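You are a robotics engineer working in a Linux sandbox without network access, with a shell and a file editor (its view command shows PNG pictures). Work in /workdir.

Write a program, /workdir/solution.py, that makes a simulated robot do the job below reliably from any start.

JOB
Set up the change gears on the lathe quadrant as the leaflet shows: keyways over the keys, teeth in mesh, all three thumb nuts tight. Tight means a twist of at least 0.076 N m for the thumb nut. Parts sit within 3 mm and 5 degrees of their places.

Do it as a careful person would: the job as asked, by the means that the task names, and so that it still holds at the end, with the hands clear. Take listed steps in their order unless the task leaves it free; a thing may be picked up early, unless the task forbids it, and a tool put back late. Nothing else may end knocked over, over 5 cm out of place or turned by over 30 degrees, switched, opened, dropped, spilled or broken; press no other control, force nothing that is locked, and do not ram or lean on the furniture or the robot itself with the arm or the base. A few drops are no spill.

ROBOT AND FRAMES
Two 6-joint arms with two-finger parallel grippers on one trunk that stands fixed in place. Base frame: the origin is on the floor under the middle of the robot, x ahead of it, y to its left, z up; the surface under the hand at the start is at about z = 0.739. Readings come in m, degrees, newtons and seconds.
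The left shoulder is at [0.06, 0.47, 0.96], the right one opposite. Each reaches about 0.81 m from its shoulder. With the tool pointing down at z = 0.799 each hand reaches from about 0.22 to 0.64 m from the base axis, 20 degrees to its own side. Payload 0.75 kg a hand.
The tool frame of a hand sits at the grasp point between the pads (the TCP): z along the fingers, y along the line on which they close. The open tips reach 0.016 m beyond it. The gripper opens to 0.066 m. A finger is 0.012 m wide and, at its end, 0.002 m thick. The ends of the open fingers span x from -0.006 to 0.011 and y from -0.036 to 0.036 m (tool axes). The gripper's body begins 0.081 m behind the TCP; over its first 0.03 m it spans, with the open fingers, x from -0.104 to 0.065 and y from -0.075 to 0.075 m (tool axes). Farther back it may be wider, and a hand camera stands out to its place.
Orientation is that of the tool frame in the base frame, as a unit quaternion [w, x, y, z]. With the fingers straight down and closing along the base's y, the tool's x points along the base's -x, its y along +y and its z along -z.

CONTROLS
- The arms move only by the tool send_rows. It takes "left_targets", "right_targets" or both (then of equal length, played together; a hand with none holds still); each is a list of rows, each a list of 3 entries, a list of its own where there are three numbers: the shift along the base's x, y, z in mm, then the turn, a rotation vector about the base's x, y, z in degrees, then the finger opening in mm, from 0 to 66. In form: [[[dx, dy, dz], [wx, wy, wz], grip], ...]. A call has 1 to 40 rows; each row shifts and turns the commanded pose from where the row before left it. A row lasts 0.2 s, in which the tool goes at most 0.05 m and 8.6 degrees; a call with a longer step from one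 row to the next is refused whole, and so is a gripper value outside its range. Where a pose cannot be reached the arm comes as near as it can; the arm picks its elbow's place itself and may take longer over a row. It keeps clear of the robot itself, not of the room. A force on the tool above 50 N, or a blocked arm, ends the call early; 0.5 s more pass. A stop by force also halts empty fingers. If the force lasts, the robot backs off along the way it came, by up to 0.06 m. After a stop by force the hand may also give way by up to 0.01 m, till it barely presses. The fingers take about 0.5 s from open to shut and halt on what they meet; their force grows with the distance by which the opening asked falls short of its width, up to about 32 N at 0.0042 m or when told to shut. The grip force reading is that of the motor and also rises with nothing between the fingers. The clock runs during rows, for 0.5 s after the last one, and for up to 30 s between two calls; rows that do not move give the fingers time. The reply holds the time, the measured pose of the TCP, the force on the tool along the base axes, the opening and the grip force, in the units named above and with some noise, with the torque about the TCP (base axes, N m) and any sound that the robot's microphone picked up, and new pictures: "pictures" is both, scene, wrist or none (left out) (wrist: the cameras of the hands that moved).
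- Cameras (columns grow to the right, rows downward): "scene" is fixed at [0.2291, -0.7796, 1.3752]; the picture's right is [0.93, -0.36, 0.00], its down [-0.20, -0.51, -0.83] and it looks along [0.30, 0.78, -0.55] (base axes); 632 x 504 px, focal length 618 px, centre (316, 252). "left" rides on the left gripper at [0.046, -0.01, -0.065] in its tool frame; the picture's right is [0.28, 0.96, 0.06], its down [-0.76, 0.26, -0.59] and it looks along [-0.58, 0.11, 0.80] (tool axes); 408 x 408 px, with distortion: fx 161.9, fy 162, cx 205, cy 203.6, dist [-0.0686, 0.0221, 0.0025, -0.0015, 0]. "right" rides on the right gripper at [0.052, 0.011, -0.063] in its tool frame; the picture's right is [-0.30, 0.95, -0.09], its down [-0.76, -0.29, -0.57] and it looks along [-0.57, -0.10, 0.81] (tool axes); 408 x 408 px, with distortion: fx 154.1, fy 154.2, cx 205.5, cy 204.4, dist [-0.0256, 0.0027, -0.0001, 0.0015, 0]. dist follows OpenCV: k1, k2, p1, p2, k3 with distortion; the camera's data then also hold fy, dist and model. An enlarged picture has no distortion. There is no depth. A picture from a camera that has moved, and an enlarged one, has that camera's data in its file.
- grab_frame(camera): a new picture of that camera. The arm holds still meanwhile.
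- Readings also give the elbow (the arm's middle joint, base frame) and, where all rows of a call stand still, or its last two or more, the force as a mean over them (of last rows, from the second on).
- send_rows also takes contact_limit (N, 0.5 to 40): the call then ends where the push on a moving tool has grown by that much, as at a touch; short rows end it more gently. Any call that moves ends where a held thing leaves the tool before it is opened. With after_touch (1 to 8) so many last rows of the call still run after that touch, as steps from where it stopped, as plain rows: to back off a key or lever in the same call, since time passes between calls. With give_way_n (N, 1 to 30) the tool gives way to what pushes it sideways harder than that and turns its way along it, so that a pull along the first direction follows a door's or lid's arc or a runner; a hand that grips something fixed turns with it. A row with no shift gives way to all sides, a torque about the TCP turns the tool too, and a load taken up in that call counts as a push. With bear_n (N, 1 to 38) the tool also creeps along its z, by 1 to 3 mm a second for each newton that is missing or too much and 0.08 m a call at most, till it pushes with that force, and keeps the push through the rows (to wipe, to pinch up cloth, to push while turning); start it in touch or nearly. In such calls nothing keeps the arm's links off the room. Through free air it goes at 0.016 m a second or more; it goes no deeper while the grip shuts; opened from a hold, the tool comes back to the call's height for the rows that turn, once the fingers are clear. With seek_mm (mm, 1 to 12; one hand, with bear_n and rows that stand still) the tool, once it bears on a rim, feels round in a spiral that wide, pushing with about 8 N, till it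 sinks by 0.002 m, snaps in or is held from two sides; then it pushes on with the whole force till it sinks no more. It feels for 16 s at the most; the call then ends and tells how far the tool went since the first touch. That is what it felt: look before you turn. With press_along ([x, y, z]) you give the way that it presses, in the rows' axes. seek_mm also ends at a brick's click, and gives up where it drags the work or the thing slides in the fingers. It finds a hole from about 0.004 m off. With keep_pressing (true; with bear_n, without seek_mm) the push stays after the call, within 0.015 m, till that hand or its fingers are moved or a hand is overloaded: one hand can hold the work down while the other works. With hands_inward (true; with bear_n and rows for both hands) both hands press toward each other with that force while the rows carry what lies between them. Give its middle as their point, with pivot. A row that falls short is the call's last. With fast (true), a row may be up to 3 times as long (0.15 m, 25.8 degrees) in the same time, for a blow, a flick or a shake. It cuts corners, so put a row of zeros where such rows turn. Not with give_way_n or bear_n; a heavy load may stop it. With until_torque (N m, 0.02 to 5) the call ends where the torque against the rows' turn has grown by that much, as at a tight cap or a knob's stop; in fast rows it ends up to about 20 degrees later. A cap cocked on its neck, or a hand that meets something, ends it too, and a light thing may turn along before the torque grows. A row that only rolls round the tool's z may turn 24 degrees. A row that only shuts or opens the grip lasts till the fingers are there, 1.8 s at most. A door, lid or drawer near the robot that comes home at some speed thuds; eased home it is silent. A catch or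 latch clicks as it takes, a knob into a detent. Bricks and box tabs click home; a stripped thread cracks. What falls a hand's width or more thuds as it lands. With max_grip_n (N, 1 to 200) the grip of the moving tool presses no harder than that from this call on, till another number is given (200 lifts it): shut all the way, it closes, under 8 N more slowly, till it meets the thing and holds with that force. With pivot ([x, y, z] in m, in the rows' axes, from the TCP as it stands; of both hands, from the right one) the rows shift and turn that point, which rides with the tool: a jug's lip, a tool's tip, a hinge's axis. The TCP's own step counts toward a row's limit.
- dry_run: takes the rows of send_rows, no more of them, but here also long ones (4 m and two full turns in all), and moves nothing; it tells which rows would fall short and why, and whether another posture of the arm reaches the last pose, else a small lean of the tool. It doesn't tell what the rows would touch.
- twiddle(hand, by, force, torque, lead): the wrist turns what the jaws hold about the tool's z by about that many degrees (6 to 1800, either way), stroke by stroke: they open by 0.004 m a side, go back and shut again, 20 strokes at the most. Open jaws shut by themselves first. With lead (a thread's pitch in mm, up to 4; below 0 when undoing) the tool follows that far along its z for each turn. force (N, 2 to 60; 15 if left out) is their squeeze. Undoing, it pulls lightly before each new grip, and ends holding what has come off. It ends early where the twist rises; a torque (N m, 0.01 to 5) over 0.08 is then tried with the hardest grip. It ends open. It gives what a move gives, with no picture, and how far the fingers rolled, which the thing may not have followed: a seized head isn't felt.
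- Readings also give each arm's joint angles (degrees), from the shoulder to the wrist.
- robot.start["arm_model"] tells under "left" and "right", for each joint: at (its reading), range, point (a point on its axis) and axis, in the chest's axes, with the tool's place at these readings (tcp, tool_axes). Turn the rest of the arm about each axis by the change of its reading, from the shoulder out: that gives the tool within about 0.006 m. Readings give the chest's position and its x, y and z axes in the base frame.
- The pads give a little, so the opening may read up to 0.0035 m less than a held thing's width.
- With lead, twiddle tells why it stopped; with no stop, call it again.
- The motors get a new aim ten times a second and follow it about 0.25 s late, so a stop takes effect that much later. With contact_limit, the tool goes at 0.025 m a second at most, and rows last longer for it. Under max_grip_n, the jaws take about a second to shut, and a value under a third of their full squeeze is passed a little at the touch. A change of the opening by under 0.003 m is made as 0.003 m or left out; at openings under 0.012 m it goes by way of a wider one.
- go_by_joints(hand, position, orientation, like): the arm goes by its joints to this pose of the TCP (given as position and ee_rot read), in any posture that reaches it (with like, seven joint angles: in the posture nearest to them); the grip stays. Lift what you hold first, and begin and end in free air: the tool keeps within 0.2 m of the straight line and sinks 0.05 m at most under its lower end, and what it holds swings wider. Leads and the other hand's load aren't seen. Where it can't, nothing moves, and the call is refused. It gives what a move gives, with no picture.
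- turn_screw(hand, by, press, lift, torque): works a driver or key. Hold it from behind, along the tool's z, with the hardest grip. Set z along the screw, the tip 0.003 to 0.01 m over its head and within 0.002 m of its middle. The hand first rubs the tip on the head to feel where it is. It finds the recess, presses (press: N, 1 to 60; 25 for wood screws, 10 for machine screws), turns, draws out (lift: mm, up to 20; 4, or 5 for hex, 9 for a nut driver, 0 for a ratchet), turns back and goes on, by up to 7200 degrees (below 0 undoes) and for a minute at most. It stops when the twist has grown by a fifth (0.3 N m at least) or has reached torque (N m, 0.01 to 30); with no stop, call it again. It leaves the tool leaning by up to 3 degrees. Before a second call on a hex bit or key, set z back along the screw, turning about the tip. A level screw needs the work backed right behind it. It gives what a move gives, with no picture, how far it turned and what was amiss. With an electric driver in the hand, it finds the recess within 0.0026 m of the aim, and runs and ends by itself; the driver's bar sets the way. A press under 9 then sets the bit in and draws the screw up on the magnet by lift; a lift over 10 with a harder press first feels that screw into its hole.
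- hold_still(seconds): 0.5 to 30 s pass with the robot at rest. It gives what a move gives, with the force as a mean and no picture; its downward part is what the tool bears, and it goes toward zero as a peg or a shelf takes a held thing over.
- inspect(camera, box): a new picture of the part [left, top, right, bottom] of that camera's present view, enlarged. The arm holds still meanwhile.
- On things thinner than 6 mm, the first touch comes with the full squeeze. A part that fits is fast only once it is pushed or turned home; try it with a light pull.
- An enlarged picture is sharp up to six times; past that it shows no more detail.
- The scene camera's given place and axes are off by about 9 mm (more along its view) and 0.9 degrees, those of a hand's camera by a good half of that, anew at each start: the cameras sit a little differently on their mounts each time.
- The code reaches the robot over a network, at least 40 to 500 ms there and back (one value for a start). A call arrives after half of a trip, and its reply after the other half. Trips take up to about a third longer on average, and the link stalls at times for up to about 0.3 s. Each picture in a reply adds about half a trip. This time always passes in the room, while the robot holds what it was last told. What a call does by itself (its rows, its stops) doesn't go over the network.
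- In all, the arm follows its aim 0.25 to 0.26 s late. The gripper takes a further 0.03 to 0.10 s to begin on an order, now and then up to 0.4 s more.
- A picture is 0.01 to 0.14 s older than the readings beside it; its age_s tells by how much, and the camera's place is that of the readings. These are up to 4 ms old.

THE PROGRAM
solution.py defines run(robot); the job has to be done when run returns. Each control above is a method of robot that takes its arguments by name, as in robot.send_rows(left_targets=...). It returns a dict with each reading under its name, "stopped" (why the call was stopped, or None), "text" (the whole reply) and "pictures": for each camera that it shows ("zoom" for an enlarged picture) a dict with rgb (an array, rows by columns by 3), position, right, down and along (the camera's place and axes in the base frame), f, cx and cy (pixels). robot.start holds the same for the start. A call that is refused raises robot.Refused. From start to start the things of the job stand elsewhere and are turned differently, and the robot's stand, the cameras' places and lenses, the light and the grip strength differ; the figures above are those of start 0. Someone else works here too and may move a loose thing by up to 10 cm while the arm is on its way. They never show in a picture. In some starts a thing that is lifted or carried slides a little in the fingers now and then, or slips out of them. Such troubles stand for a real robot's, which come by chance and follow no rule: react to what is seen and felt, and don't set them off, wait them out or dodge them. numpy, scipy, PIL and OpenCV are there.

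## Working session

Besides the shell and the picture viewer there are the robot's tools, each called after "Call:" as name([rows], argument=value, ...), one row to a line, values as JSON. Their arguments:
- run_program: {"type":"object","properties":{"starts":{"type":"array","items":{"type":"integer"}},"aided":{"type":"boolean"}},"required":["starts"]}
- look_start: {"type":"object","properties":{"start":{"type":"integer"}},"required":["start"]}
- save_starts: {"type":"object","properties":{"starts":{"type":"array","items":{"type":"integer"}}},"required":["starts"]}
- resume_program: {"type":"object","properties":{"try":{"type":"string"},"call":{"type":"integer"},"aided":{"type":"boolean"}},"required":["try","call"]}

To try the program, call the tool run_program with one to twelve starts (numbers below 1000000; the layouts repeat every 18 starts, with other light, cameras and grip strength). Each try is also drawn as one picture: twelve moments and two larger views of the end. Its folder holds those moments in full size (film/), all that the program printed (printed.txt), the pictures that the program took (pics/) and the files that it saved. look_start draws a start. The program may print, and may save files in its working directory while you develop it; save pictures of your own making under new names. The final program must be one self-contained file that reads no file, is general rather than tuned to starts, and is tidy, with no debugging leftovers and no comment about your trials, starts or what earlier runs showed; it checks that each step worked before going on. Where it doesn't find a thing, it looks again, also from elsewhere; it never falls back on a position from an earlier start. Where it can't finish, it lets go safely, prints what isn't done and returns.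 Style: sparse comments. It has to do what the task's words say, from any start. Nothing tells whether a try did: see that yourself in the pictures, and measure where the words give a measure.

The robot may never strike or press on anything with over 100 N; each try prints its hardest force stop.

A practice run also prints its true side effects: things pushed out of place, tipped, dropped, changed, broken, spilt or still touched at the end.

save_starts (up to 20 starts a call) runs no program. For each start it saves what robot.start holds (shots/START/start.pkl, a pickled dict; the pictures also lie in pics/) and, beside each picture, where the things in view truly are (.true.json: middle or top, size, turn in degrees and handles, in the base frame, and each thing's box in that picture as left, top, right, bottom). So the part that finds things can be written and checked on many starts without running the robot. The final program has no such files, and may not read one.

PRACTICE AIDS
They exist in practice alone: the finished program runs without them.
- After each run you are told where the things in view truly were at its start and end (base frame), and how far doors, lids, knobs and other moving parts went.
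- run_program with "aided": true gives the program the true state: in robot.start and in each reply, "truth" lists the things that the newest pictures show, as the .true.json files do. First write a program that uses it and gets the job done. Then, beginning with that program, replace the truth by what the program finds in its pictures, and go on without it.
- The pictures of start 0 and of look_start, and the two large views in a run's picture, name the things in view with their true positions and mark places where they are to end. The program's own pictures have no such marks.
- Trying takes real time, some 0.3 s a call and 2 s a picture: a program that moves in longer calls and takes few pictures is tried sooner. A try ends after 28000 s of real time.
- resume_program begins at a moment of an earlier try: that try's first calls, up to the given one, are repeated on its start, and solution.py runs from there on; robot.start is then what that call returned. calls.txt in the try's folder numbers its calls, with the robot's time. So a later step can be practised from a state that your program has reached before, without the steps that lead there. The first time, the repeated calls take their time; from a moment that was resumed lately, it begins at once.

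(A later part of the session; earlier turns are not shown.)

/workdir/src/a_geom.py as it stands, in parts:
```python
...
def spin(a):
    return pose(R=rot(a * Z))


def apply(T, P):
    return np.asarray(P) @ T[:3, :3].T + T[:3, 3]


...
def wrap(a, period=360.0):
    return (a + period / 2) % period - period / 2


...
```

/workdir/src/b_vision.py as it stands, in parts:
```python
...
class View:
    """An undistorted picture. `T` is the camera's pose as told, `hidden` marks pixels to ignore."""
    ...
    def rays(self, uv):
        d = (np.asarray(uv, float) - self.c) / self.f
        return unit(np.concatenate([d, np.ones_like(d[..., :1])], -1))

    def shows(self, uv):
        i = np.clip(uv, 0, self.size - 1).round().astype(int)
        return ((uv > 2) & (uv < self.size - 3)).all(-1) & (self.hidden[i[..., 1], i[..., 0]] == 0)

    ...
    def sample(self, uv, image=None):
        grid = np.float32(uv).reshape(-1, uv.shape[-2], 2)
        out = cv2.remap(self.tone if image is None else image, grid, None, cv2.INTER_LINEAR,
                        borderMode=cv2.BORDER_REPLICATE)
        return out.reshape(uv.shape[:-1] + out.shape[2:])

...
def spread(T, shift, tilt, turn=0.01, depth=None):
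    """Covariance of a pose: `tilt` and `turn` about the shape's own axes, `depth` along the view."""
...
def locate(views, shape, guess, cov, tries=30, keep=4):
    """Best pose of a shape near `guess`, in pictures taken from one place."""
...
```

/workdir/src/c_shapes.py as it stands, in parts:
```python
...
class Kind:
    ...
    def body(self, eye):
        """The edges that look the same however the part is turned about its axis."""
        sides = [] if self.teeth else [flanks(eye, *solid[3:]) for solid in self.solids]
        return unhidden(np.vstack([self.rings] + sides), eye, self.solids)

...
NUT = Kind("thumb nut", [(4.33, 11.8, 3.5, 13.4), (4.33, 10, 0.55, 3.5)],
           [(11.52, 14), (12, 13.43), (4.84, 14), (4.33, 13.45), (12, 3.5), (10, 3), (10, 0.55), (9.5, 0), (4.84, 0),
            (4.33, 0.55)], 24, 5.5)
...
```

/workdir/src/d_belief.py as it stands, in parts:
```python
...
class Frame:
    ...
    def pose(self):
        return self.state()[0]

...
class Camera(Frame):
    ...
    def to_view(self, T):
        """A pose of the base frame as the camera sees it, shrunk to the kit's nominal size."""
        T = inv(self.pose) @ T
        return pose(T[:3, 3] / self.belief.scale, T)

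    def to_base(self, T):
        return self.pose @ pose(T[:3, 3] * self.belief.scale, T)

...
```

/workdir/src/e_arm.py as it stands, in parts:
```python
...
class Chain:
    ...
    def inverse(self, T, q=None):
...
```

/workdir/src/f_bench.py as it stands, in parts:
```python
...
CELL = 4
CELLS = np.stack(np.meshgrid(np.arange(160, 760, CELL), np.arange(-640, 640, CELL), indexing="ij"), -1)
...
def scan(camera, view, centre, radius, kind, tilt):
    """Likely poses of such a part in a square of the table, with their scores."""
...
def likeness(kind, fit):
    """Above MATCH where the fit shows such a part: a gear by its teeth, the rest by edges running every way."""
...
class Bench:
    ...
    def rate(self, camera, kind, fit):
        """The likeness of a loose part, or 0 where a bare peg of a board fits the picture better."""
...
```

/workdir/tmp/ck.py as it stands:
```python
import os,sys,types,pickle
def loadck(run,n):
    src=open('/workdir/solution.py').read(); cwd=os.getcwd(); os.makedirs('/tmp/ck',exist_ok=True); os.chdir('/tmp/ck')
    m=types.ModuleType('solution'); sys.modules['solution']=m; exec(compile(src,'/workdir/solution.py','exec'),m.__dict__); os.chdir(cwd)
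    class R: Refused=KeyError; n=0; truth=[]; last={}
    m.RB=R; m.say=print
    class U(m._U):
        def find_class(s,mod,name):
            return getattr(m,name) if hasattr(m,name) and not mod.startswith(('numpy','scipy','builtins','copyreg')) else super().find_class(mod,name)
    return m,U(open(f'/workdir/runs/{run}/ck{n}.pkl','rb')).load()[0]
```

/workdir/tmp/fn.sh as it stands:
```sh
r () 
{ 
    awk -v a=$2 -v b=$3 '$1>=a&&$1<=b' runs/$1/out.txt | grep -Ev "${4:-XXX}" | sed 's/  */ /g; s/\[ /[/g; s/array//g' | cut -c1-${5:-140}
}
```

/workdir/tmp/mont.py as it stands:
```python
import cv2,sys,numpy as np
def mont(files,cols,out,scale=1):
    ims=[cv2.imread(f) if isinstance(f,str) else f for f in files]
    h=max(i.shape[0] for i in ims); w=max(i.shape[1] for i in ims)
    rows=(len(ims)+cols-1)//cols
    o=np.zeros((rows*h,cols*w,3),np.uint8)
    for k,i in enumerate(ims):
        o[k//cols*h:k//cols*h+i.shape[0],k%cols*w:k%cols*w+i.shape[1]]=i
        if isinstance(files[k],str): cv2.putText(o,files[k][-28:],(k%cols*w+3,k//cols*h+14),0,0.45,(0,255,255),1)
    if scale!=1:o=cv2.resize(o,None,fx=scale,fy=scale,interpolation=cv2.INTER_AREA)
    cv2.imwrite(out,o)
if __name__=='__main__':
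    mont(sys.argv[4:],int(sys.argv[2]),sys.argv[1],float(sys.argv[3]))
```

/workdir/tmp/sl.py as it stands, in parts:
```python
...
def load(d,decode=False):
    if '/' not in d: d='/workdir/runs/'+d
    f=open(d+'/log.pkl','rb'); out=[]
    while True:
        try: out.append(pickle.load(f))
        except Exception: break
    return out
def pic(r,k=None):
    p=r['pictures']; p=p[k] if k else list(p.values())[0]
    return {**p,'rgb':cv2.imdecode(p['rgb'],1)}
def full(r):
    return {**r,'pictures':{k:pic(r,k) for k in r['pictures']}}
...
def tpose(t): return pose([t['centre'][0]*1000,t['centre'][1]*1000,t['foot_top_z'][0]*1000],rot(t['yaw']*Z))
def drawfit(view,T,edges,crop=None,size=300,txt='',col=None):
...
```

```bash
cd /workdir/tmp && cat > t48.py <<'E'
from ck import *
import numpy as np, cv2, pickle
from sl import pic, drawfit
from mont import mont
m,J=loadck('045_start48',126)
P={}
f=open('/workdir/runs/045_start48/log.pkl','rb')
while True:
    e=pickle.load(f)
    if e[0]=='fit': continue
    if e[1]>190: break
    if e[1] in (75,98,164,181): P[e[1]]=e
ims=[]
for n,e in P.items():
    v=m.View(pic(e[3])); cam=J.scene if e[2]['camera']=='scene' else J.arms[1].camera
    if cam.arm: v.q=cam.arm.q=cam.arm.chain.inverse(v.T@m.inv(cam.base),cam.arm.q)
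    C=cam.pose; ray=C[:3,:3]@v.rays(v.size/2); spot=C[:3,3]+ray*(J.table+20-C[2,3])/ray[2]-8*m.Z
    best=[]
    for tilt in (0,30,60,90,180):
        for s,T in m.scan(cam,v,spot,12,m.NUT,tilt)[:1+(tilt==90)]:
            T=cam.to_view(T); cov=m.spread(T,1.5,10 if tilt%180 else 1,4,12)
            fit=m.locate([v],m.NUT.body,T,cov,20,2)
            print(n,spot.round(),tilt,round(s,2),round(m.likeness(m.NUT,fit),2),round(fit.score,2),round(fit.merit,2),J.rate(cam,m.NUT,fit),cam.to_base(fit.T)[:3,2])
            best.append((fit.score,fit))
    for s,fit in sorted(best,key=lambda b:-b[0])[:2]:
        ims.append(drawfit(v,fit.T,m.NUT.body(m.inv(fit.T)[:3,3]),1.5,400,f'{n} {s:.2f} {m.likeness(m.NUT,fit):.2f}'))
mont(ims,4,'a.png')
E
python3 t48.py
```

```text
75 [ 488. -313.  741.] 0 0.07 0.09 0.09 -0.05 0.08580286348351518 [-0.  0.  1.]
75 [ 488. -313.  741.] 30 0.07 0.07 0.11 -0.03 0.07281667822207097 [-0.15 -0.43  0.89]
75 [ 488. -313.  741.] 60 0.11 0.09 0.26 0.11 0.0936058611627669 [ 0.   -0.88  0.47]
75 [ 488. -313.  741.] 90 0.17 0.11 0.23 0.09 0.11010957622870819 [-0.99 -0.01 -0.13]
75 [ 488. -313.  741.] 90 0.16 0.13 0.23 0.09 0.12659859272319537 [0.99 0.02 0.13]
75 [ 488. -313.  741.] 180 0.05 0.09 0.08 -0.06 0.08767544290751739 [ 0.  0. -1.]
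98 [ 450. -342.  741.] 0 0.16 0.19 0.21 0.08 0.18705644929472057 [-0. -0.  1.]
98 [ 450. -342.  741.] 30 0.18 0.2 0.22 0.08 0.2045715816672934 [0.47 0.28 0.84]
98 [ 450. -342.  741.] 60 0.17 0.24 0.25 0.11 0.239983353468987 [-0.7   0.41  0.58]
98 [ 450. -342.  741.] 90 0.25 0.33 0.44 0.31 0.3264698717563778 [-1.    0.02 -0.  ]
98 [ 450. -342.  741.] 90 0.2 0.35 0.34 0.2 0.34706406886666735 [ 0.99 -0.02  0.13]
98 [ 450. -342.  741.] 180 0.15 0.16 0.23 0.09 0.1642275609673222 [-0.  0. -1.]
164 [ 468. -343.  741.] 0 0.07 0.07 0.07 -0.07 0.0724502663319054 [-0. -0.  1.]
164 [ 468. -343.  741.] 30 0.08 0.06 0.08 -0.07 0.0633336507122267 [ 0.52 -0.01  0.85]
164 [ 468. -343.  741.] 60 0.19 0.09 0.2 0.06 0.0907017879968357 [0.92 0.03 0.39]
164 [ 468. -343.  741.] 90 0.08 0.09 0.3 0.17 0.09178614045355007 [0.96 0.03 0.27]
164 [ 468. -343.  741.] 90 0.08 0.07 0.08 -0.06 0.06656989872186464 [-0.88  0.47  0.02]
164 [ 468. -343.  741.] 180 0.05 0.06 0.06 -0.09 0.05714737641722409 [ 0. -0. -1.]
181 [ 457. -361.  741.] 0 0.08 0.15 0.15 0.01 0.14896511920380148 [ 0. -0.  1.]
181 [ 457. -361.  741.] 30 0.1 0.2 0.2 0.06 0.20053478909544653 [-0.26  0.47  0.84]
181 [ 457. -361.  741.] 60 0.15 0.11 0.31 0.18 0.1069760618942198 [0.95 0.01 0.32]
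181 [ 457. -361.  741.] 90 0.13 0.11 0.25 0.11 0.11207977676376919 [-0.98  0.01 -0.18]
181 [ 457. -361.  741.] 90 0.13 0.12 0.26 0.12 0.11815923817947788 [-0.98 -0.03 -0.19]
181 [ 457. -361.  741.] 180 0.06 0.09 0.1 -0.04 0.09293846407779842 [-0.  0. -1.]
```

View /workdir/tmp/a.png

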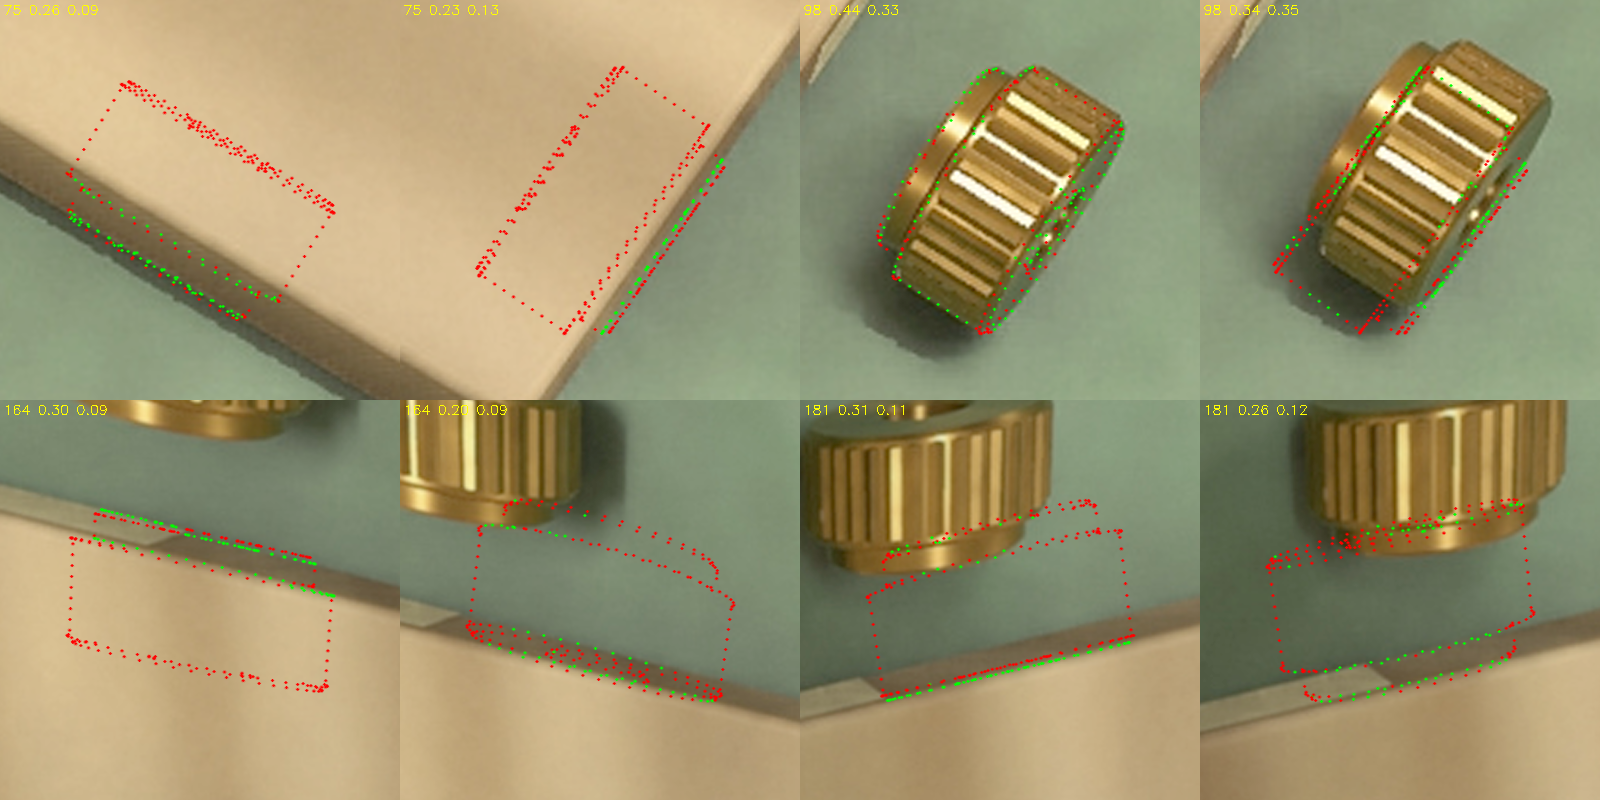

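```bash
cd /workdir/tmp && ls ../runs | cut -c1-3 | uniq -c | tail -15; du -sh ../runs/045_start48/log.pkl; cat ../src/d_belief.py | head -96; cat > /workdir/tmp/lg.py <<'E'
import pickle
def stream(run,a=0,b=1e9,fits=False):
    f=open('/workdir/runs/'+run+'/log.pkl','rb')
    while True:
        try: e=pickle.load(f)
        except Exception: return
        if e[0]=='fit':
            if fits and a<=e[1]<=b: yield e
            continue
        if e[1]>b: return
        if e[1]>=a: yield e
E
```

```text
      1 031
      1 032
      1 033
      1 034
      1 035
      1 036
      1 037
      5 038
      6 039
      1 040
     12 041
      1 042
     10 043
     12 044
     12 045
154M	../runs/045_start48/log.pkl
from c_shapes import *
#---


# ---------------------------------------------------------------- what is known, and how well

def both(R):
    return np.kron(np.eye(2), R[:3, :3])


def lever(r):
    """Carries a small shift and turn over to a point `r` away."""
    L = np.eye(6)
    L[:3, 3:] = np.radians(np.cross(np.eye(3), r)).T
    return L


class Belief:
    """One Gaussian over the joints' offsets, the cameras' mounts, the kit's size and the things' poses."""
    SIZE = 120

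    def __init__(self):
        self.x, self.cov = np.zeros(self.SIZE), np.eye(self.SIZE)
        self.used, self.sightings = 0, []
        self.reserve([0.05])

    @property
    def scale(self):
        return 1 + self.x[0]

    def reserve(self, sigmas):
        block = slice(self.used, self.used + len(sigmas))
        self.used = block.stop
        self.loosen(block, sigmas, forget=True)
        return block

    def loosen(self, block, sigmas, forget=False):
        if forget:
            self.x[block] = self.cov[block] = self.cov[:, block] = 0
        self.cov[block, block] += np.diag(np.square(sigmas))
        self.prior, self.sightings = (self.x.copy(), inv(self.cov)), []

    def expect(self, camera, q, thing):
        """The thing's pose before the camera, its derivative, and the noise that no fit can undo."""
        (C, dC), (T, dT) = camera.state(q), thing.state(q)
        scale = self.scale if thing.scaled else 1
        seen, A = inv(C) @ T, both(C.T) / np.repeat([scale, 1], 3)[:, None]
        seen[:3, 3] /= scale
        B = A @ lever(T[:3, 3] - C[:3, 3])
        J = A @ dT - B @ dC
        J[:3, 0] = -seen[:3, 3] / scale * thing.scaled
        noise, far = B * np.repeat([0.15, 0.08], 3) ** 2 @ B.T, norm(seen[:3, 3])
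        return seen, J, noise + spread(seen, 0.05, 60 * thing.blur, 0.1, thing.blur * far * (1 + far / 600))

    def predict(self, camera, q, thing):
        seen, J, noise = self.expect(camera, q, thing)
        return seen, J @ self.cov @ J.T + noise

    def observe(self, camera, thing, fit):
        self.sightings.append((camera, thing, fit))
        for _ in range(2):
            H, g = self.prior[1].copy(), self.prior[1] @ (self.prior[0] - self.x)
            for camera, thing, fit in self.sightings:
                seen, J, noise = self.expect(camera, fit.views[0].q, thing)
                W = fit.info @ inv(np.eye(6) + noise @ fit.info)
                H += J.T @ W @ J
                g += J.T @ W @ offset(fit.T, seen)
            self.cov = inv((H + H.T) / 2)
            self.x += self.cov @ g


class Frame:
    """Something whose pose the belief keeps. `blur` is the share by which its apparent size may be off."""
    scaled, blur = True, 0.002

    def __init__(self, belief, base=np.eye(4), sigmas=np.ones(6)):
        self.belief, self.base, self.block = belief, base, belief.reserve(sigmas)

    def state(self, q=None):
        return nudge(self.base, self.belief.x[self.block]), np.eye(Belief.SIZE)[self.block]

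    @property
    def pose(self):
        return self.state()[0]

    def put(self, T, shift, rise, turn, tilt=0.02):
        self.base = T
        self.belief.loosen(self.block, [shift, shift, rise, tilt, tilt, turn], forget=True)

    def loosen(self, shift, rise, turn, now=None, tilt=0):
        """Allows that the thing has moved, to about `now` if that is given."""
        if now is not None:
            self.base = nudge(now, -self.belief.x[self.block])
        self.belief.loosen(self.block, [shift, shift, rise, tilt, tilt, turn])
```

```bash
cd /workdir && . tmp/fn.sh; grep " CK 1[23]" runs/045_start39/out.txt; r 045_start39 860 1480 "PEG|flip|lower|close_in|clasp" 150 | head -110
```

```text
711 CK 12 mount thumb nut A 39.9
834 CK 13 mount thumb nut B 39.9
867 look right thumb nut 0.49 seen 1.00 inn [0.6 -2.2 -1.1 -1. -0.8 -0.2] err [13.2 4.6 16.7 9.1]
867 plan thumb nut right 80.00 [(0, 0.51, 0)]
872 look right thumb nut 0.62 seen 1.00 inn [0.1 0.1 -0. 0. -0. -0. ] err [13.3 4.7 16.8 11. ]
877 look right thumb nut 0.67 seen 1.00 inn [-0.1 -0. -0. 0. -0. -0. ] err [13.2 4.7 16.7 11.9]
885 measure right thumb nut 0.73 seen 0.72 inn [0.7 -0.8 -0.6 0.1 -0.1 -0.3] err [13.5 4.2 15.1 39.7]
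885 hold [-0.2 -1.2 0.6 -0.1 -0.1 0.3]
898 look right thumb nut 0.49 seen 1.00 inn [-2.6 1.8 -0. -0.1 0.1 -0.1] err [12.9 4.5 15.3 10.3]
898 plan thumb nut right 80.00 [(0, 0.51, 1)]
903 look right thumb nut 0.57 seen 1.00 inn [-0. -0. 0.3 -0.4 -0.4 -0.1] err [12.9 4.4 15.6 8.7]
906 look right thumb nut 0.66 seen 1.00 inn [-0.1 0. -0.3 0. -0. 0.1] err [12.9 4.5 15.2 9.5]
913 measure right thumb nut 0.72 seen 0.72 inn [0.5 -0.3 -0.2 -0.1 0.1 -0.1] err [13.3 4.5 15.4 41. ]
913 hold [-0.3 -0.5 0.2 -0. 0.1 0.2]
926 look right thumb nut 0.48 seen 1.00 inn [0.4 0.5 -0.5 -0. 0.2 0. ] err [13.3 4.5 14.9 7.4]
926 plan thumb nut right 80.00 [(0, 0.51, 0)]
931 look right thumb nut 0.58 seen 1.00 inn [-0.1 -0.2 0.2 0.6 0.4 0. ] err [13.1 4.2 15.2 37.8]
933 look right thumb nut 0.65 seen 1.00 inn [0.2 -0.1 -0. 0.1 -0.1 -0. ] err [13.4 4.2 15.1 48.8]
940 measure right thumb nut 0.71 seen 0.73 inn [0.5 0.4 0.5 0.2 -0.2 -0.2] err [13.9 4.2 14.9 70.8]
940 hold [-0.7 0.1 -0.3 -0. -0.3 0.1]
953 look right thumb nut 0.51 seen 1.00 inn [0.1 -0.5 -0.2 -0.2 0.2 -0.1] err [13.9 4.1 15.2 9.3]
953 plan thumb nut right 80.00 [(0, 0.51, 0)]
958 look right thumb nut 0.62 seen 1.00 inn [-0.3 -0.3 0.1 1. 0.8 0.1] err [13.6 3.9 15.3 154.5]
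961 look right thumb nut 0.65 seen 1.00 inn [-0.2 0.1 -0.3 0. -0. -0.1] err [13.4 4. 14.9 152.9]
970 measure right thumb nut 0.75 seen 0.74 inn [-0.6 0.5 0.5 -0. 0. 0.2] err [12.9 5.1 14.8 111.2]
970 hold [-0.1 0.8 -0. -0.1 0. -0.1]
983 look right thumb nut 0.58 seen 1.00 inn [-0.8 0.8 0.5 0.9 0.9 -0.2] err [13.7 4.9 15.8 131.4]
983 plan thumb nut right 80.00 [(0, 0.51, 0)]
988 look right thumb nut 0.65 seen 1.00 inn [0.1 -0.4 0. 0. -0. 0. ] err [13.8 4.5 15.8 127.2]
991 look right thumb nut 0.62 seen 1.00 inn [0.1 0.3 -0.2 0. -0. -0.1] err [14. 4.9 15.5 120.2]
997 measure right thumb nut 0.75 seen 0.74 inn [0.3 -0.3 -0.5 0. -0. -0.3] err [13.1 4.8 15. 74.6]
997 hold [-0.2 -0.2 0.6 -0. -0. 0.3]
1010 look right thumb nut 0.49 seen 1.00 inn [0. -0.1 0.1 -0.3 0.1 0.1] err [13.1 4.8 15.3 56.7]
1010 plan thumb nut right 80.00 [(0, 0.51, 0)]
1015 look right thumb nut 0.59 seen 1.00 inn [0. -0. 0.1 0.6 0.4 0.1] err [13.1 4.8 15.4 165.2]
1019 look right thumb nut 0.65 seen 1.00 inn [-0.3 -0.2 -0.1 0. -0. 0.1] err [12.9 4.6 15.3 165.6]
1026 measure right thumb nut 0.73 seen 0.72 inn [0.5 0.9 0. 0.2 -0.2 -0.1] err [13.7 4.5 15.5 117.7]
1026 hold [-1.1 0.3 0.1 -0. -0.3 0.2]
1039 look right thumb nut 0.49 seen 1.00 inn [0.2 -0.9 0.5 -0.2 0.2 0.1] err [14. 4.9 14.9 54.2]
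1039 plan thumb nut right 80.00 [(0, 0.51, 0)]
1044 look right thumb nut 0.63 seen 1.00 inn [-0.3 -0.1 -0. 0.1 0.1 0. ] err [13.8 4.9 14.8 96.9]
1047 look right thumb nut 0.67 seen 1.00 inn [0.1 -0.2 -0.3 -0.9 -0.8 -0. ] err [14. 4.8 14.5 7.7]
1054 measure right thumb nut 0.73 seen 0.72 inn [-0.6 0.6 -0.1 -0. -0. 0.2] err [12.7 4.9 15.4 32.2]
1054 hold [-0.2 0.7 0.5 0. -0.1 -0.1]
1067 look right thumb nut 0.56 seen 1.00 inn [0.1 0.6 0.9 3.2 2.6 -0.1] err [13.1 4.5 16. 178.4]
1067 plan thumb nut right 80.00 [(0, 0.51, 1)]
1072 look right thumb nut 0.56 seen 1.00 inn [0.2 -0.2 -0.4 -0. -0.1 0. ] err [13.3 4.3 15.4 178.1]
1075 look right thumb nut 0.61 seen 1.00 inn [0.1 0.1 -0.1 0. -0.1 -0. ] err [13.3 4.3 15.5 177.4]
1084 measure right thumb nut 0.77 seen 0.75 inn [-0.5 -0.5 -2.4 -1.7 2.1 -0.5] err [13.3 4.9 14.5 -157.8]
1084 hold [0.3 -0.1 2.5 0. 2.6 0.5]
1097 look right thumb nut 0.50 seen 1.00 inn [0.2 -0.2 0.3 -0.2 0.2 0.3] err [13.4 4.5 15.4 177.3]
1097 plan thumb nut right 80.00 [(0, 0.51, 0)]
1102 look right thumb nut 0.57 seen 1.00 inn [-0.2 -0.2 -0.2 0.1 0. 0. ] err [13.2 4.4 15.1 177.1]
1106 look right thumb nut 0.66 seen 1.00 inn [0.1 0. 0.2 -0. 0. 0. ] err [13.3 4.4 15.4 177.9]
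1114 measure right thumb nut 0.73 seen 0.72 inn [0.7 0.3 -0.1 0.1 -0.1 0. ] err [13.3 4.8 14.5 168.5]
1114 hold [-0.6 -0.3 0.1 -0. -0.1 0. ]
1127 look right thumb nut 0.49 seen 1.00 inn [0. -0.1 0.1 -0.1 0.1 0. ] err [13.3 4.7 15.2 179.2]
1127 plan thumb nut right 80.00 [(0, 0.51, 0)]
1132 look right thumb nut 0.58 seen 1.00 inn [0.1 -0.2 0.1 1.2 0.9 0. ] err [13.3 4.6 15.4 178.9]
1135 look right thumb nut 0.64 seen 1.00 inn [-0.2 0.2 -0.3 0. -0. -0. ] err [13.2 4.8 15. 178.7]
1143 measure right thumb nut 0.75 seen 0.73 inn [0. -0.5 0.1 0. -0.1 0. ] err [13.6 4.7 14.6 172. ]
1143 hold [-0. -0.4 -0.1 -0. -0.1 0. ]
1156 look right thumb nut 0.48 seen 1.00 inn [0.2 -0.5 0.1 -0.2 0.2 -0.2] err [14.1 4.5 15.4 179.3]
1156 plan thumb nut right 80.00 [(0, 0.51, 0)]
1161 look right thumb nut 0.59 seen 1.00 inn [-0. -0.2 -0.2 0.2 0. 0.1] err [14.1 4.3 15.2 178.3]
1164 look right thumb nut 0.66 seen 1.00 inn [-0.1 0.4 -0.3 0.3 0.2 -0. ] err [13.9 4.7 15. 178.2]
1170 measure right thumb nut 0.75 seen 0.74 inn [0. 0.5 0.4 0.1 -0.1 -0.1] err [13.7 5.1 15.3 163.5]
1170 hold [-0.2 0.4 0.2 0. -0.1 0.1]
1179 SETBACK the thumb nut does not go home on stud B
1185 look right thumb nut 0.50 seen 1.00 inn [1.1 0.4 0.3 -0. 0. 0.1] err [13.8 4.2 15.3 178.1]
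1185 plan thumb nut right 80.00 [(0, 0.51, 0)]
1190 look right thumb nut 0.58 seen 1.00 inn [0.1 0.1 0.2 0.9 0.7 -0.1] err [13.9 4.4 15.5 177.7]
1194 look right thumb nut 0.65 seen 1.00 inn [-0.5 0.1 -0.2 0. -0. -0. ] err [13.4 4.4 15.2 177.7]
1201 measure right thumb nut 0.72 seen 0.72 inn [0.8 -0. -0.2 0.1 -0.2 -0.6] err [13.7 4.3 15. 165.7]
1201 hold [-1.1 -0.2 0.2 0.1 -0.3 0.6]
1215 look right thumb nut 0.49 seen 1.00 inn [0.1 0.3 0. -0.2 0. 0.2] err [13.2 4.4 15.3 179.1]
1215 plan thumb nut right 80.00 [(0, 0.51, 1)]
1220 look right thumb nut 0.58 seen 1.00 inn [-0.4 -0.4 0. 0.8 0.6 0. ] err [12.8 4. 15.3 178.7]
1223 look right thumb nut 0.66 seen 1.00 inn [0.1 0.3 0. 0.1 -0.1 0. ] err [13. 4.4 15.3 178.1]
1231 measure right thumb nut 0.74 seen 0.72 inn [-0.4 0.9 0.1 -0. 0.1 -0.1] err [13.3 4.8 15.2 167.3]
1231 hold [-0.4 0.7 0.1 -0. 0.1 0.1]
1243 look right thumb nut 0.47 seen 1.00 inn [-0.3 -0.8 -1.2 0. 0.1 0.1] err [13.3 4.8 15.5 177.2]
1243 plan thumb nut right 80.00 [(0, 0.51, 0)]
1248 look right thumb nut 0.61 seen 1.00 inn [0.2 0. -0.3 0. -0. 0. ] err [13.5 4.8 15.4 176.8]
1253 look right thumb nut 0.64 seen 1.00 inn [-0.3 -0.5 -0.7 -1.9 -1.5 -0.1] err [13.1 4.3 14.8 173.9]
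1261 measure right thumb nut 0.75 seen 0.73 inn [0. -1. -0.1 -0.1 0.1 -0.3] err [13.6 4.9 14.1 169.3]
1261 hold [0.1 -0.8 0.1 0.1 0.1 0.4]
1274 look right thumb nut 0.52 seen 1.00 inn [-5.6 6.8 0.2 -1.8 -1.5 -0.1] err [13.3 4. 16.6 170.8]
1274 plan thumb nut right 80.00 [(0, 0.51, 2)]
1279 look right thumb nut 0.62 seen 1.00 inn [-0.2 -0.1 0.3 -0.1 -0.1 0.1] err [13.2 3.9 16.9 168.5]
1282 look right thumb nut 0.60 seen 1.00 inn [0.1 0.1 -0.4 0.3 0.2 0. ] err [13.4 4. 16.3 170.4]
1288 measure right thumb nut 0.73 seen 0.73 inn [-0.2 -0.2 -0.1 -0.1 0.1 -0. ] err [12.8 4.7 16.7 146.5]
1288 hold [0.1 0.1 0.2 0. 0. 0.1]
1301 look right thumb nut 0.48 seen 1.00 inn [0.8 -1.9 -0.4 -0.6 -0.4 -0.2] err [13.4 4.3 17.1 115.4]
1301 plan thumb nut right 80.00 [(0, 0.51, 0)]
1306 look right thumb nut 0.60 seen 1.00 inn [-0. 0.1 0.2 0.9 0.7 -0. ] err [13.4 4.5 17.3 170.5]
1309 look right thumb nut 0.65 seen 1.00 inn [0.2 0.3 -0.3 0.1 -0.1 0. ] err [13.5 4.8 17. 168.2]
1318 measure right thumb nut 0.75 seen 0.75 inn [-0.4 -1.3 0.1 -0.1 0.1 -0.4] err [13.7 4.8 17.6 153.3]
1318 hold [0.9 -1. 0.1 -0. 0.1 0.5]
1331 look right thumb nut 0.48 seen 1.00 inn [0. -0.2 0.3 -0.2 0. 0.2] err [13.6 4. 17.4 144.1]
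1331 plan thumb nut right 80.00 [(0, 0.51, 0)]
1336 look right thumb nut 0.63 seen 1.00 inn [-0. -0.3 0. -0.2 -0.2 0. ] err [13.6 3.6 17.4 89.3]
1341 look right thumb nut 0.67 seen 1.00 inn [-0.1 0.2 -0.2 1.7 1.5 -0.1] err [13.5 3.9 17.1 176.8]
1350 measure right thumb nut 0.73 seen 0.72 inn [0.6 -0.4 -0. -0.1 0.1 0. ] err [13.1 4.6 17.5 152.3]
1350 hold [-0.2 -1.1 0.1 0.1 0. 0. ]
1363 look right thumb nut 0.57 seen 1.00 inn [-0.8 0. 0.6 0.2 0.1 0.1] err [13.7 3.8 17.9 168.8]
1363 plan thumb nut right 80.00 [(0, 0.51, 0)]
1368 look right thumb nut 0.68 seen 1.00 inn [-0.1 0.2 -0.3 0. -0.1 -0. ] err [13.6 4.1 17.5 162.5]
1372 look right thumb nut 0.66 seen 1.00 inn [0.3 0.4 0.1 0.1 -0.1 -0. ] err [13.9 4.4 17.7 151.6]
1379 measure right thumb nut 0.75 seen 0.75 inn [-0.1 -0. -0.3 -0. 0. -0. ] err [13. 4.6 17.1 124.8]
1379 hold [0.2 -0. 0.3 -0. -0. 0. ]
1392 look right thumb nut 0.47 seen 1.00 inn [-3. 3.4 0.4 0. 0.2 -0.1] err [13.6 4.3 15.6 174.1]
```

```bash
cd /workdir && . tmp/fn.sh; r 045_start39 834 866 "PEG" 150; r 045_start39 1392 1620 "PEG|flip|lower|close_in" 150 | head -40; cd tmp; cat > tt.py <<'E'
from lg import *; import sys,numpy as np
run=sys.argv[1]; a,b=map(int,sys.argv[2].split('-')); name=sys.argv[3]; last=None
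for e in stream(run,a,b):
    s=sorted({(round(t['centre'][0]*200)*5,round(t['centre'][1]*200)*5,round(t['centre'][2]*200)*5,round((t.get('tilt') or 0)/10)*10) for t in e[3].get('truth',[]) if name in t['name']})
    if s!=last: print(e[1],e[0],s); last=s
E
python3 tt.py 045_start39 1390-1480 nut
```

```text
834 CK 13 mount thumb nut B 39.9
837 look right thumb nut 0.47 seen 1.00 inn [0.6 4. -4.8 0.1 -0.7 0.2] err [16.3 2.6 18.6 101.4]
837 flip 0.36 0.19
837 plan thumb nut right 80.00 [(0, 0.57, 4)]
841 look right thumb nut 0.57 seen 1.00 inn [-0.3 0.2 -0.2 0.1 -0. -0. ] err [16. 2.8 18.4 110.5]
848 look right thumb nut 0.67 seen 1.00 inn [-0.1 0. -0.4 -1.9 -0.1 0.1] err [15.8 2.8 18. 10.6]
851 close_in [-0.1 -0.2 0.4 -0.2 0. -0. ]
852 clasp 24.00 24.82
855 measure right thumb nut 0.75 seen 0.74 inn [0.1 0.3 -1. -0. 0.2 0.1] err [16.2 2.8 17.2 13.4]
855 hold [-0.4 -0.1 1. -0. 0.2 -0. ]
859 lower 2.50 [-0.5 -1.4 -0.2 -0.3 0.2 0.1]
860 lower -1.00 [1. 0.2 3.3 0.1 -0.1 0. ]
1392 look right thumb nut 0.47 seen 1.00 inn [-3. 3.4 0.4 0. 0.2 -0.1] err [13.6 4.3 15.6 174.1]
1392 plan thumb nut right 80.00 [(0, 0.51, 1)]
1397 look right thumb nut 0.68 seen 1.00 inn [-0.1 0.1 0.2 0.3 0. 0.1] err [13.5 4.3 15.7 167.9]
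1400 look right thumb nut 0.68 seen 1.00 inn [-0.3 0.1 0.1 0. -0. -0. ] err [13.3 4.5 15.7 169.7]
1403 clasp 23.20 24.84
1406 measure right thumb nut 0.13 seen 0.65 inn [-0.2 -0.5 0.5 -0.1 0.2 -0.2] err [65.6 36.1 81.3 111.3]
1407 measure right thumb nut 0.25 seen 0.50 inn [5. 6.1 1.4 -3.5 4.3 0.1] err [115.6 45.8 93.5 -13.5]
1408 measure right thumb nut 0.23 seen 0.56 inn [2.9 4.1 -0.9 -0.3 -1.4 -3.1] err 
1409 measure right thumb nut 0.18 seen 0.50 inn [0.1 -0.8 1.6 -0.7 -2.7 5.9] err 
1410 measure right thumb nut 0.16 seen 0.59 inn [3.6 -2. 0.7 5.7 5.3 9.3] err 
1411 measure right thumb nut 0.18 seen 0.58 inn [-0.4 -0.1 0.7 0.6 -0.3 -0.3] err 
1411 SETBACK the thumb nut is not seen between the fingers
1412 TEXT ['stopped in row 1 (right hand): the held thing left the tool; the commanded pose is now the measured one']
1412 SETBACK stopped in row 1 (right hand): the held thing left the tool; the commanded pose is now the measured one
1469 id right [192. -296. 759.] 0.56 thumb nut 0 
1471 TEXT ["right hand out of reach, approached as far as the arm can: row 2 (row 2: the arm would meet the robot's body; short by 0.003 m and 0.0 deg
1472 look right thumb nut 0.20 seen 1.00 inn [-1.1 -1.7 -3.6 0.3 0.1 -0.4] err 
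1472 SETBACK the thumb nut is not where it was
1540 id right [192. -296. 759.] 0.59 thumb nut 0 
1542 TEXT ["right hand out of reach, approached as far as the arm can: row 2 (row 2: the arm would meet the robot's body; short by 0.004 m and 0.0 deg
1543 look right thumb nut 0.22 seen 1.00 inn [-0.9 -2. -7.8 0.5 -0.2 -0.2] err 
1543 SETBACK the thumb nut is not where it was
1612 id right [192. -296. 759.] 0.61 thumb nut 0 
1614 TEXT ["right hand out of reach, approached as far as the arm can: row 2 (row 2: the arm would meet the robot's body; short by 0.004 m and 0.0 deg
1615 look right thumb nut 0.21 seen 1.00 inn [-0.6 -1.6 -6.3 0.5 0.2 -0. ] err 
1615 SETBACK the thumb nut is not where it was
1390 send_rows [(275, 50, 800, 0), (280, -265, 760, 90), (540, -430, 770, 0)]
1404 send_rows [(275, 50, 800, 0), (280, -265, 775, 90), (540, -430, 770, 0)]
1405 send_rows [(275, 50, 800, 0), (280, -265, 770, 100), (540, -430, 770, 0)]
1406 inspect [(230, -295, 770, 20), (275, 50, 800, 0), (540, -430, 770, 0)]
1407 inspect [(185, -295, 755, 180), (275, 50, 800, 0), (540, -430, 770, 0)]
1408 inspect []
```

```bash
cd /workdir/tmp; python3 sf.py 045_start39 1469 1472 size=500 cols=2 crop=6
```

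```text
(no output)
```

View /workdir/tmp/a.png

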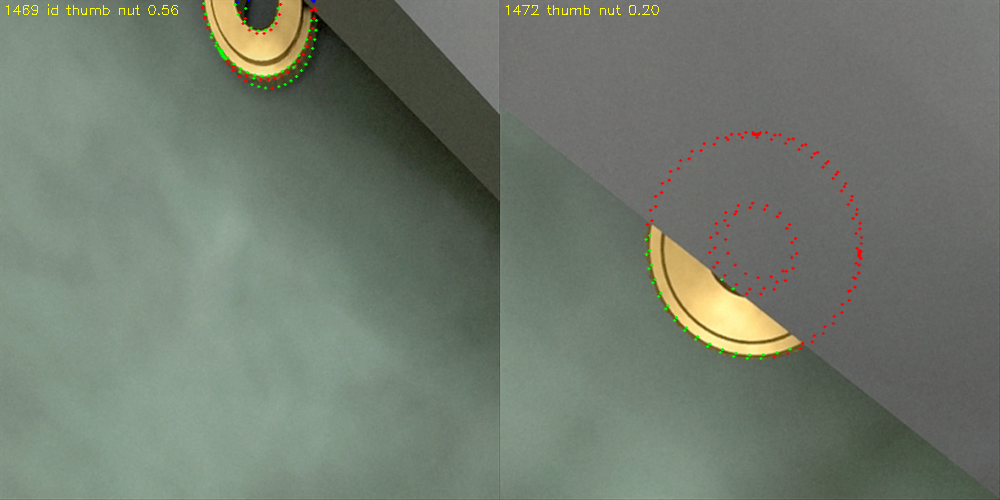

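```bash
cd /workdir/tmp
cat > mkds.py <<'E'
from ck import *
from lg import *
import numpy as np, glob, re
D=[]
for d in sorted(glob.glob('/workdir/runs/0[34]*_start*')):
    run=d.split('/')[-1]
    try:
        n=int([l for l in open(d+'/out.txt') if 'CK 1 draw' in l][0].split()[0])
        m,J=loadck(run,n)
    except Exception as e: print(run,'skip',repr(e)[:60]); continue
    es=[e for e in stream(run,40,n) if e[0]=='inspect' and e[2]['camera']=='scene']
    i=[k for k,e in enumerate(es) if e[2]['box'][2]-e[2]['box'][0]>560]
    if not i: print(run,'nofull'); continue
    es=es[i[0]:i[0]+16]
    if not es[0][3].get('truth'): print(run,'notruth'); continue
    D.append(dict(run=run,n=n,es=es))
pickle.dump(D,open('svy.pkl','wb')); print(len(D))
E
python3 mkds.py; ls -la svy.pkl
```

```text
030_start2 skip IndexError('list index out of range')
031_start2 skip IndexError('list index out of range')
032_start2 skip IndexError('list index out of range')
033_start6 skip IndexError('list index out of range')
034_start6 skip IndexError('list index out of range')
035_start6 skip IndexError('list index out of range')
036_start6 skip IndexError('list index out of range')
037_start6 skip IndexError('list index out of range')
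039_start9 nofull
040_start2 skip IndexError('list index out of range')
041_start9 nofull
042_start0 skip IndexError('list index out of range')
043_start9 nofull
044_start30 nofull
045_start39 nofull
52
-rw-r--r-- 1 agent agent 92368028 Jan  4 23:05 svy.pkl
```

```bash
cd /workdir/tmp && cat > bm.py <<'E'
from ck import *
import numpy as np, cv2
from sl import pic
from mont import mont
D=pickle.load(open('svy.pkl','rb')); M=[]
for d in D:
    m,J=loadck(d['run'],d['n']); e=d['es'][0]; view=m.View(pic(e[3])); tr=e[3]['truth']
    q=[t for t in tr if 'quad' in t['name']][0]
    off=(J.quadrant.pose[:3,3]-m.tpose(q)[:3,3])
    C=m.inv(J.scene.pose); self=J
    table = np.median(view.sample(view.uv(m.apply(C @ self.quadrant.pose, m.FOOTPRINT * [1.15, 1.7, 1]))), axis=0)
    W=[];S=[]
    for z in (J.table,J.table+12):
        uv = view.uv(m.apply(C, np.dstack([m.CELLS, np.full(m.CELLS.shape[:2], z)])))
        W.append((view.sample(uv) - table) @ [0, 1, 0.5]); S.append(view.shows(uv))
    B=[(np.array(t['centre'][:2])*1000+off[:2],np.array(t['size'][:2])*1000,t['yaw']) for t in tr if 'board' in t['name']]
    M.append(dict(run=d['run'],W=np.float32(W),S=np.array(S),B=B))
pickle.dump(M,open('bm.pkl','wb'))
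ims=[]
for x in M:
    w=(x['W']>0.3).all(0)&x['S'].all(0); im=np.dstack([w*200+(~x['S'].all(0))*80]*3).astype(np.uint8)[::-1,::-1].copy()
    cv2.putText(im,x['run'],(100,145),0,0.45,(0,255,255),1); ims.append(im)
mont(ims[-40:],5,'a.png')
E
python3 bm.py
```

```text
(no output)
```

View /workdir/tmp/a.png

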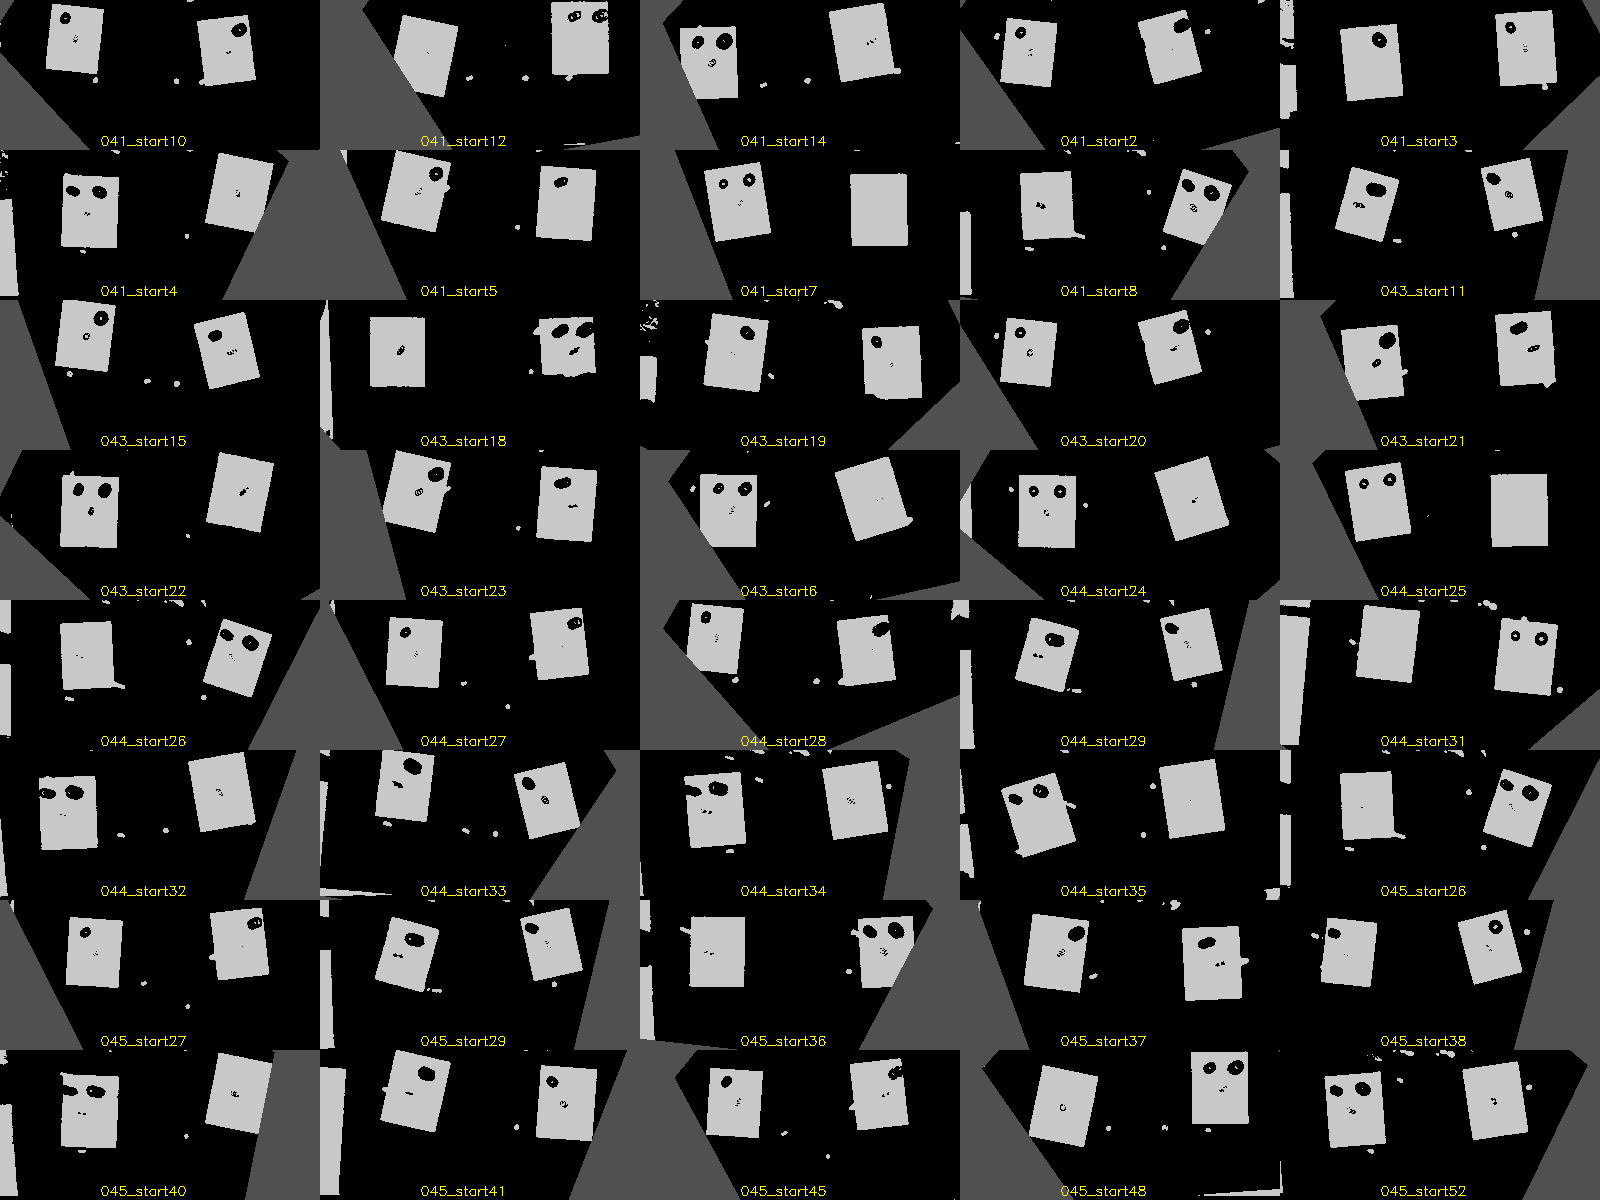

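```bash
cd /workdir/tmp && cat ../src/a_geom.py && cat ed.py && cat > bm2.py <<'E'
from sl import *
import time
from scipy.optimize import minimize
from f_bench import CELLS,CELL
BOARD_SIZE=np.array([267.5,210])
def rectangle_gap(P, x, y, turn, length):
    d = abs((P - [x, y]) @ spin(turn)[:2, :2]) - length * np.array([1, 0.785]) / 2
    return norm(np.maximum(d, 0), axis=-1) + np.minimum(d.max(-1), 0)
def fit_board(wood):
    centre = CELLS[cv2.minMaxLoc(cv2.blur(wood, (45, 45), borderType=cv2.BORDER_CONSTANT))[3][::-1]]
    near = norm(CELLS - centre, axis=2) < 250
    P,w=CELLS[near],wood[near]
    fits = [minimize(lambda board: w @ np.tanh(rectangle_gap(P, *board) / 6), [*centre, turn, 270],
                     bounds=[(None, None)] * 3 + [(240, 295)], tol=1e-5) for turn in (0, 45, 90, 135)]
    return min(fits, key=lambda fit: fit.fun).x
for x in pickle.load(open('bm.pkl','rb')):
    t=time.time()
    wood=np.float32(x['S'].all(0)*((x['W']>0.3).all(0)*2.-1)); out=''
    for _ in range(2):
        b=fit_board(wood); wood[rectangle_gap(CELLS,*b)<10]=-1
        if not x['B']: continue
        c,s,y=min(x['B'],key=lambda B:norm(B[0]-b[:2]))
        out+=str(np.r_[b[:2]-c,wrap(b[2]-y-90,180),b[3]-s[1]].round(1))
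    print(x['run'],out,round(time.time()-t,1))
E
python3 bm2.py | sed 's/  */ /g' | paste - - | cut -c1-200
```

```text
"""Sets up the change gears on the lathe quadrant. Lengths are in mm, angles in degrees."""
import contextlib
import copy
import itertools

import cv2
import numpy as np
from numpy.linalg import inv, norm
from scipy.spatial import ConvexHull
from scipy.spatial.transform import Rotation

X, Y, Z = np.eye(3)


class Setback(Exception):
    """A step did not work, but may at another try."""


class Failure(Exception):
    """The job cannot be finished."""


# ---------------------------------------------------------------- geometry

def rot(v):
    return Rotation.from_rotvec(np.radians(v)).as_matrix()


def rotvec(R):
    return np.degrees(Rotation.from_matrix(R[:3, :3]).as_rotvec())


def pose(p=(0, 0, 0), R=np.eye(3)):
    T = np.eye(4)
    T[:3, :3], T[:3, 3] = R[:3, :3], p
    return T


def spin(a):
    return pose(R=rot(a * Z))


def apply(T, P):
    return np.asarray(P) @ T[:3, :3].T + T[:3, 3]


def nudge(T, d):
    """T shifted by d[:3] and turned about its own origin by d[3:], in the parent's axes."""
    return pose(T[:3, 3] + d[:3], rot(d[3:6]) @ T[:3, :3])


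def offset(T, base):
    return np.r_[T[:3, 3] - base[:3, 3], rotvec(T[:3, :3] @ base[:3, :3].T)]


def raised(T, dz):
    return pose(T[:3, 3] + dz * Z, T)


def around(p, r):
    return p + np.array(list(itertools.product((-1, 1), repeat=3))) * r


def unit(v):
    return v / np.maximum(norm(v, axis=-1, keepdims=True), 1e-9)


def wrap(a, period=360.0):
    return (a + period / 2) % period - period / 2


def heading(v):
    return np.degrees(np.arctan2(v[1], v[0]))


def angle(a, b):
    return np.degrees(np.arctan2(norm(np.cross(a, b)), np.dot(a, b)))


def level(T):
    return pose(T[:3, 3], spin(heading(T[:3, 0])))
import glob
def path(f): return glob.glob(f'/workdir/src/{f}_*.py')[0] if len(f)==1 else '/workdir/'+f
def sub(f,a,b):
    f=path(f); s=open(f).read(); assert s.count(a)==1,(f,a,s.count(a)); open(f,'w').write(s.replace(a,b))
def between(f,a,z,b):
    f=path(f); s=open(f).read(); assert s.count(a)==1,(f,a,s.count(a)); i=s.index(a); j=s.index(z,i+1) if z else len(s); open(f,'w').write(s[:i]+b+s[j:])
038_start0 2.2	038_start1 1.7
038_start12 1.4	038_start3 1.6
038_start7 1.8	039_start0 1.9
039_start1 1.6	039_start12 1.3
039_start3 2.0	039_start7 1.3
041_start0 1.8	041_start1 1.7
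041_start10 1.4	041_start12 1.4
041_start14 1.6	041_start2 1.3
041_start3 1.8	041_start4 1.9
041_start5 1.5	041_start7 1.3
041_start8 1.3	043_start11 1.2
043_start15 1.4	043_start18 1.5
043_start19 1.5	043_start20 1.5
043_start21 1.9	043_start22 1.3
043_start23 1.3	043_start6 1.4
044_start24 1.3	044_start25 1.3
044_start26 1.2	044_start27 1.2
044_start28 1.5	044_start29 1.3
044_start31 1.4	044_start32 1.7
044_start33 1.2	044_start34 1.8
044_start35 1.5	045_start26 1.4
045_start27 1.4	045_start29 1.5
045_start36 1.8	045_start37 1.6
045_start38 1.2	045_start40 1.4
045_start41 1.3	045_start45 1.6
045_start48 1.5	045_start52 1.5
```

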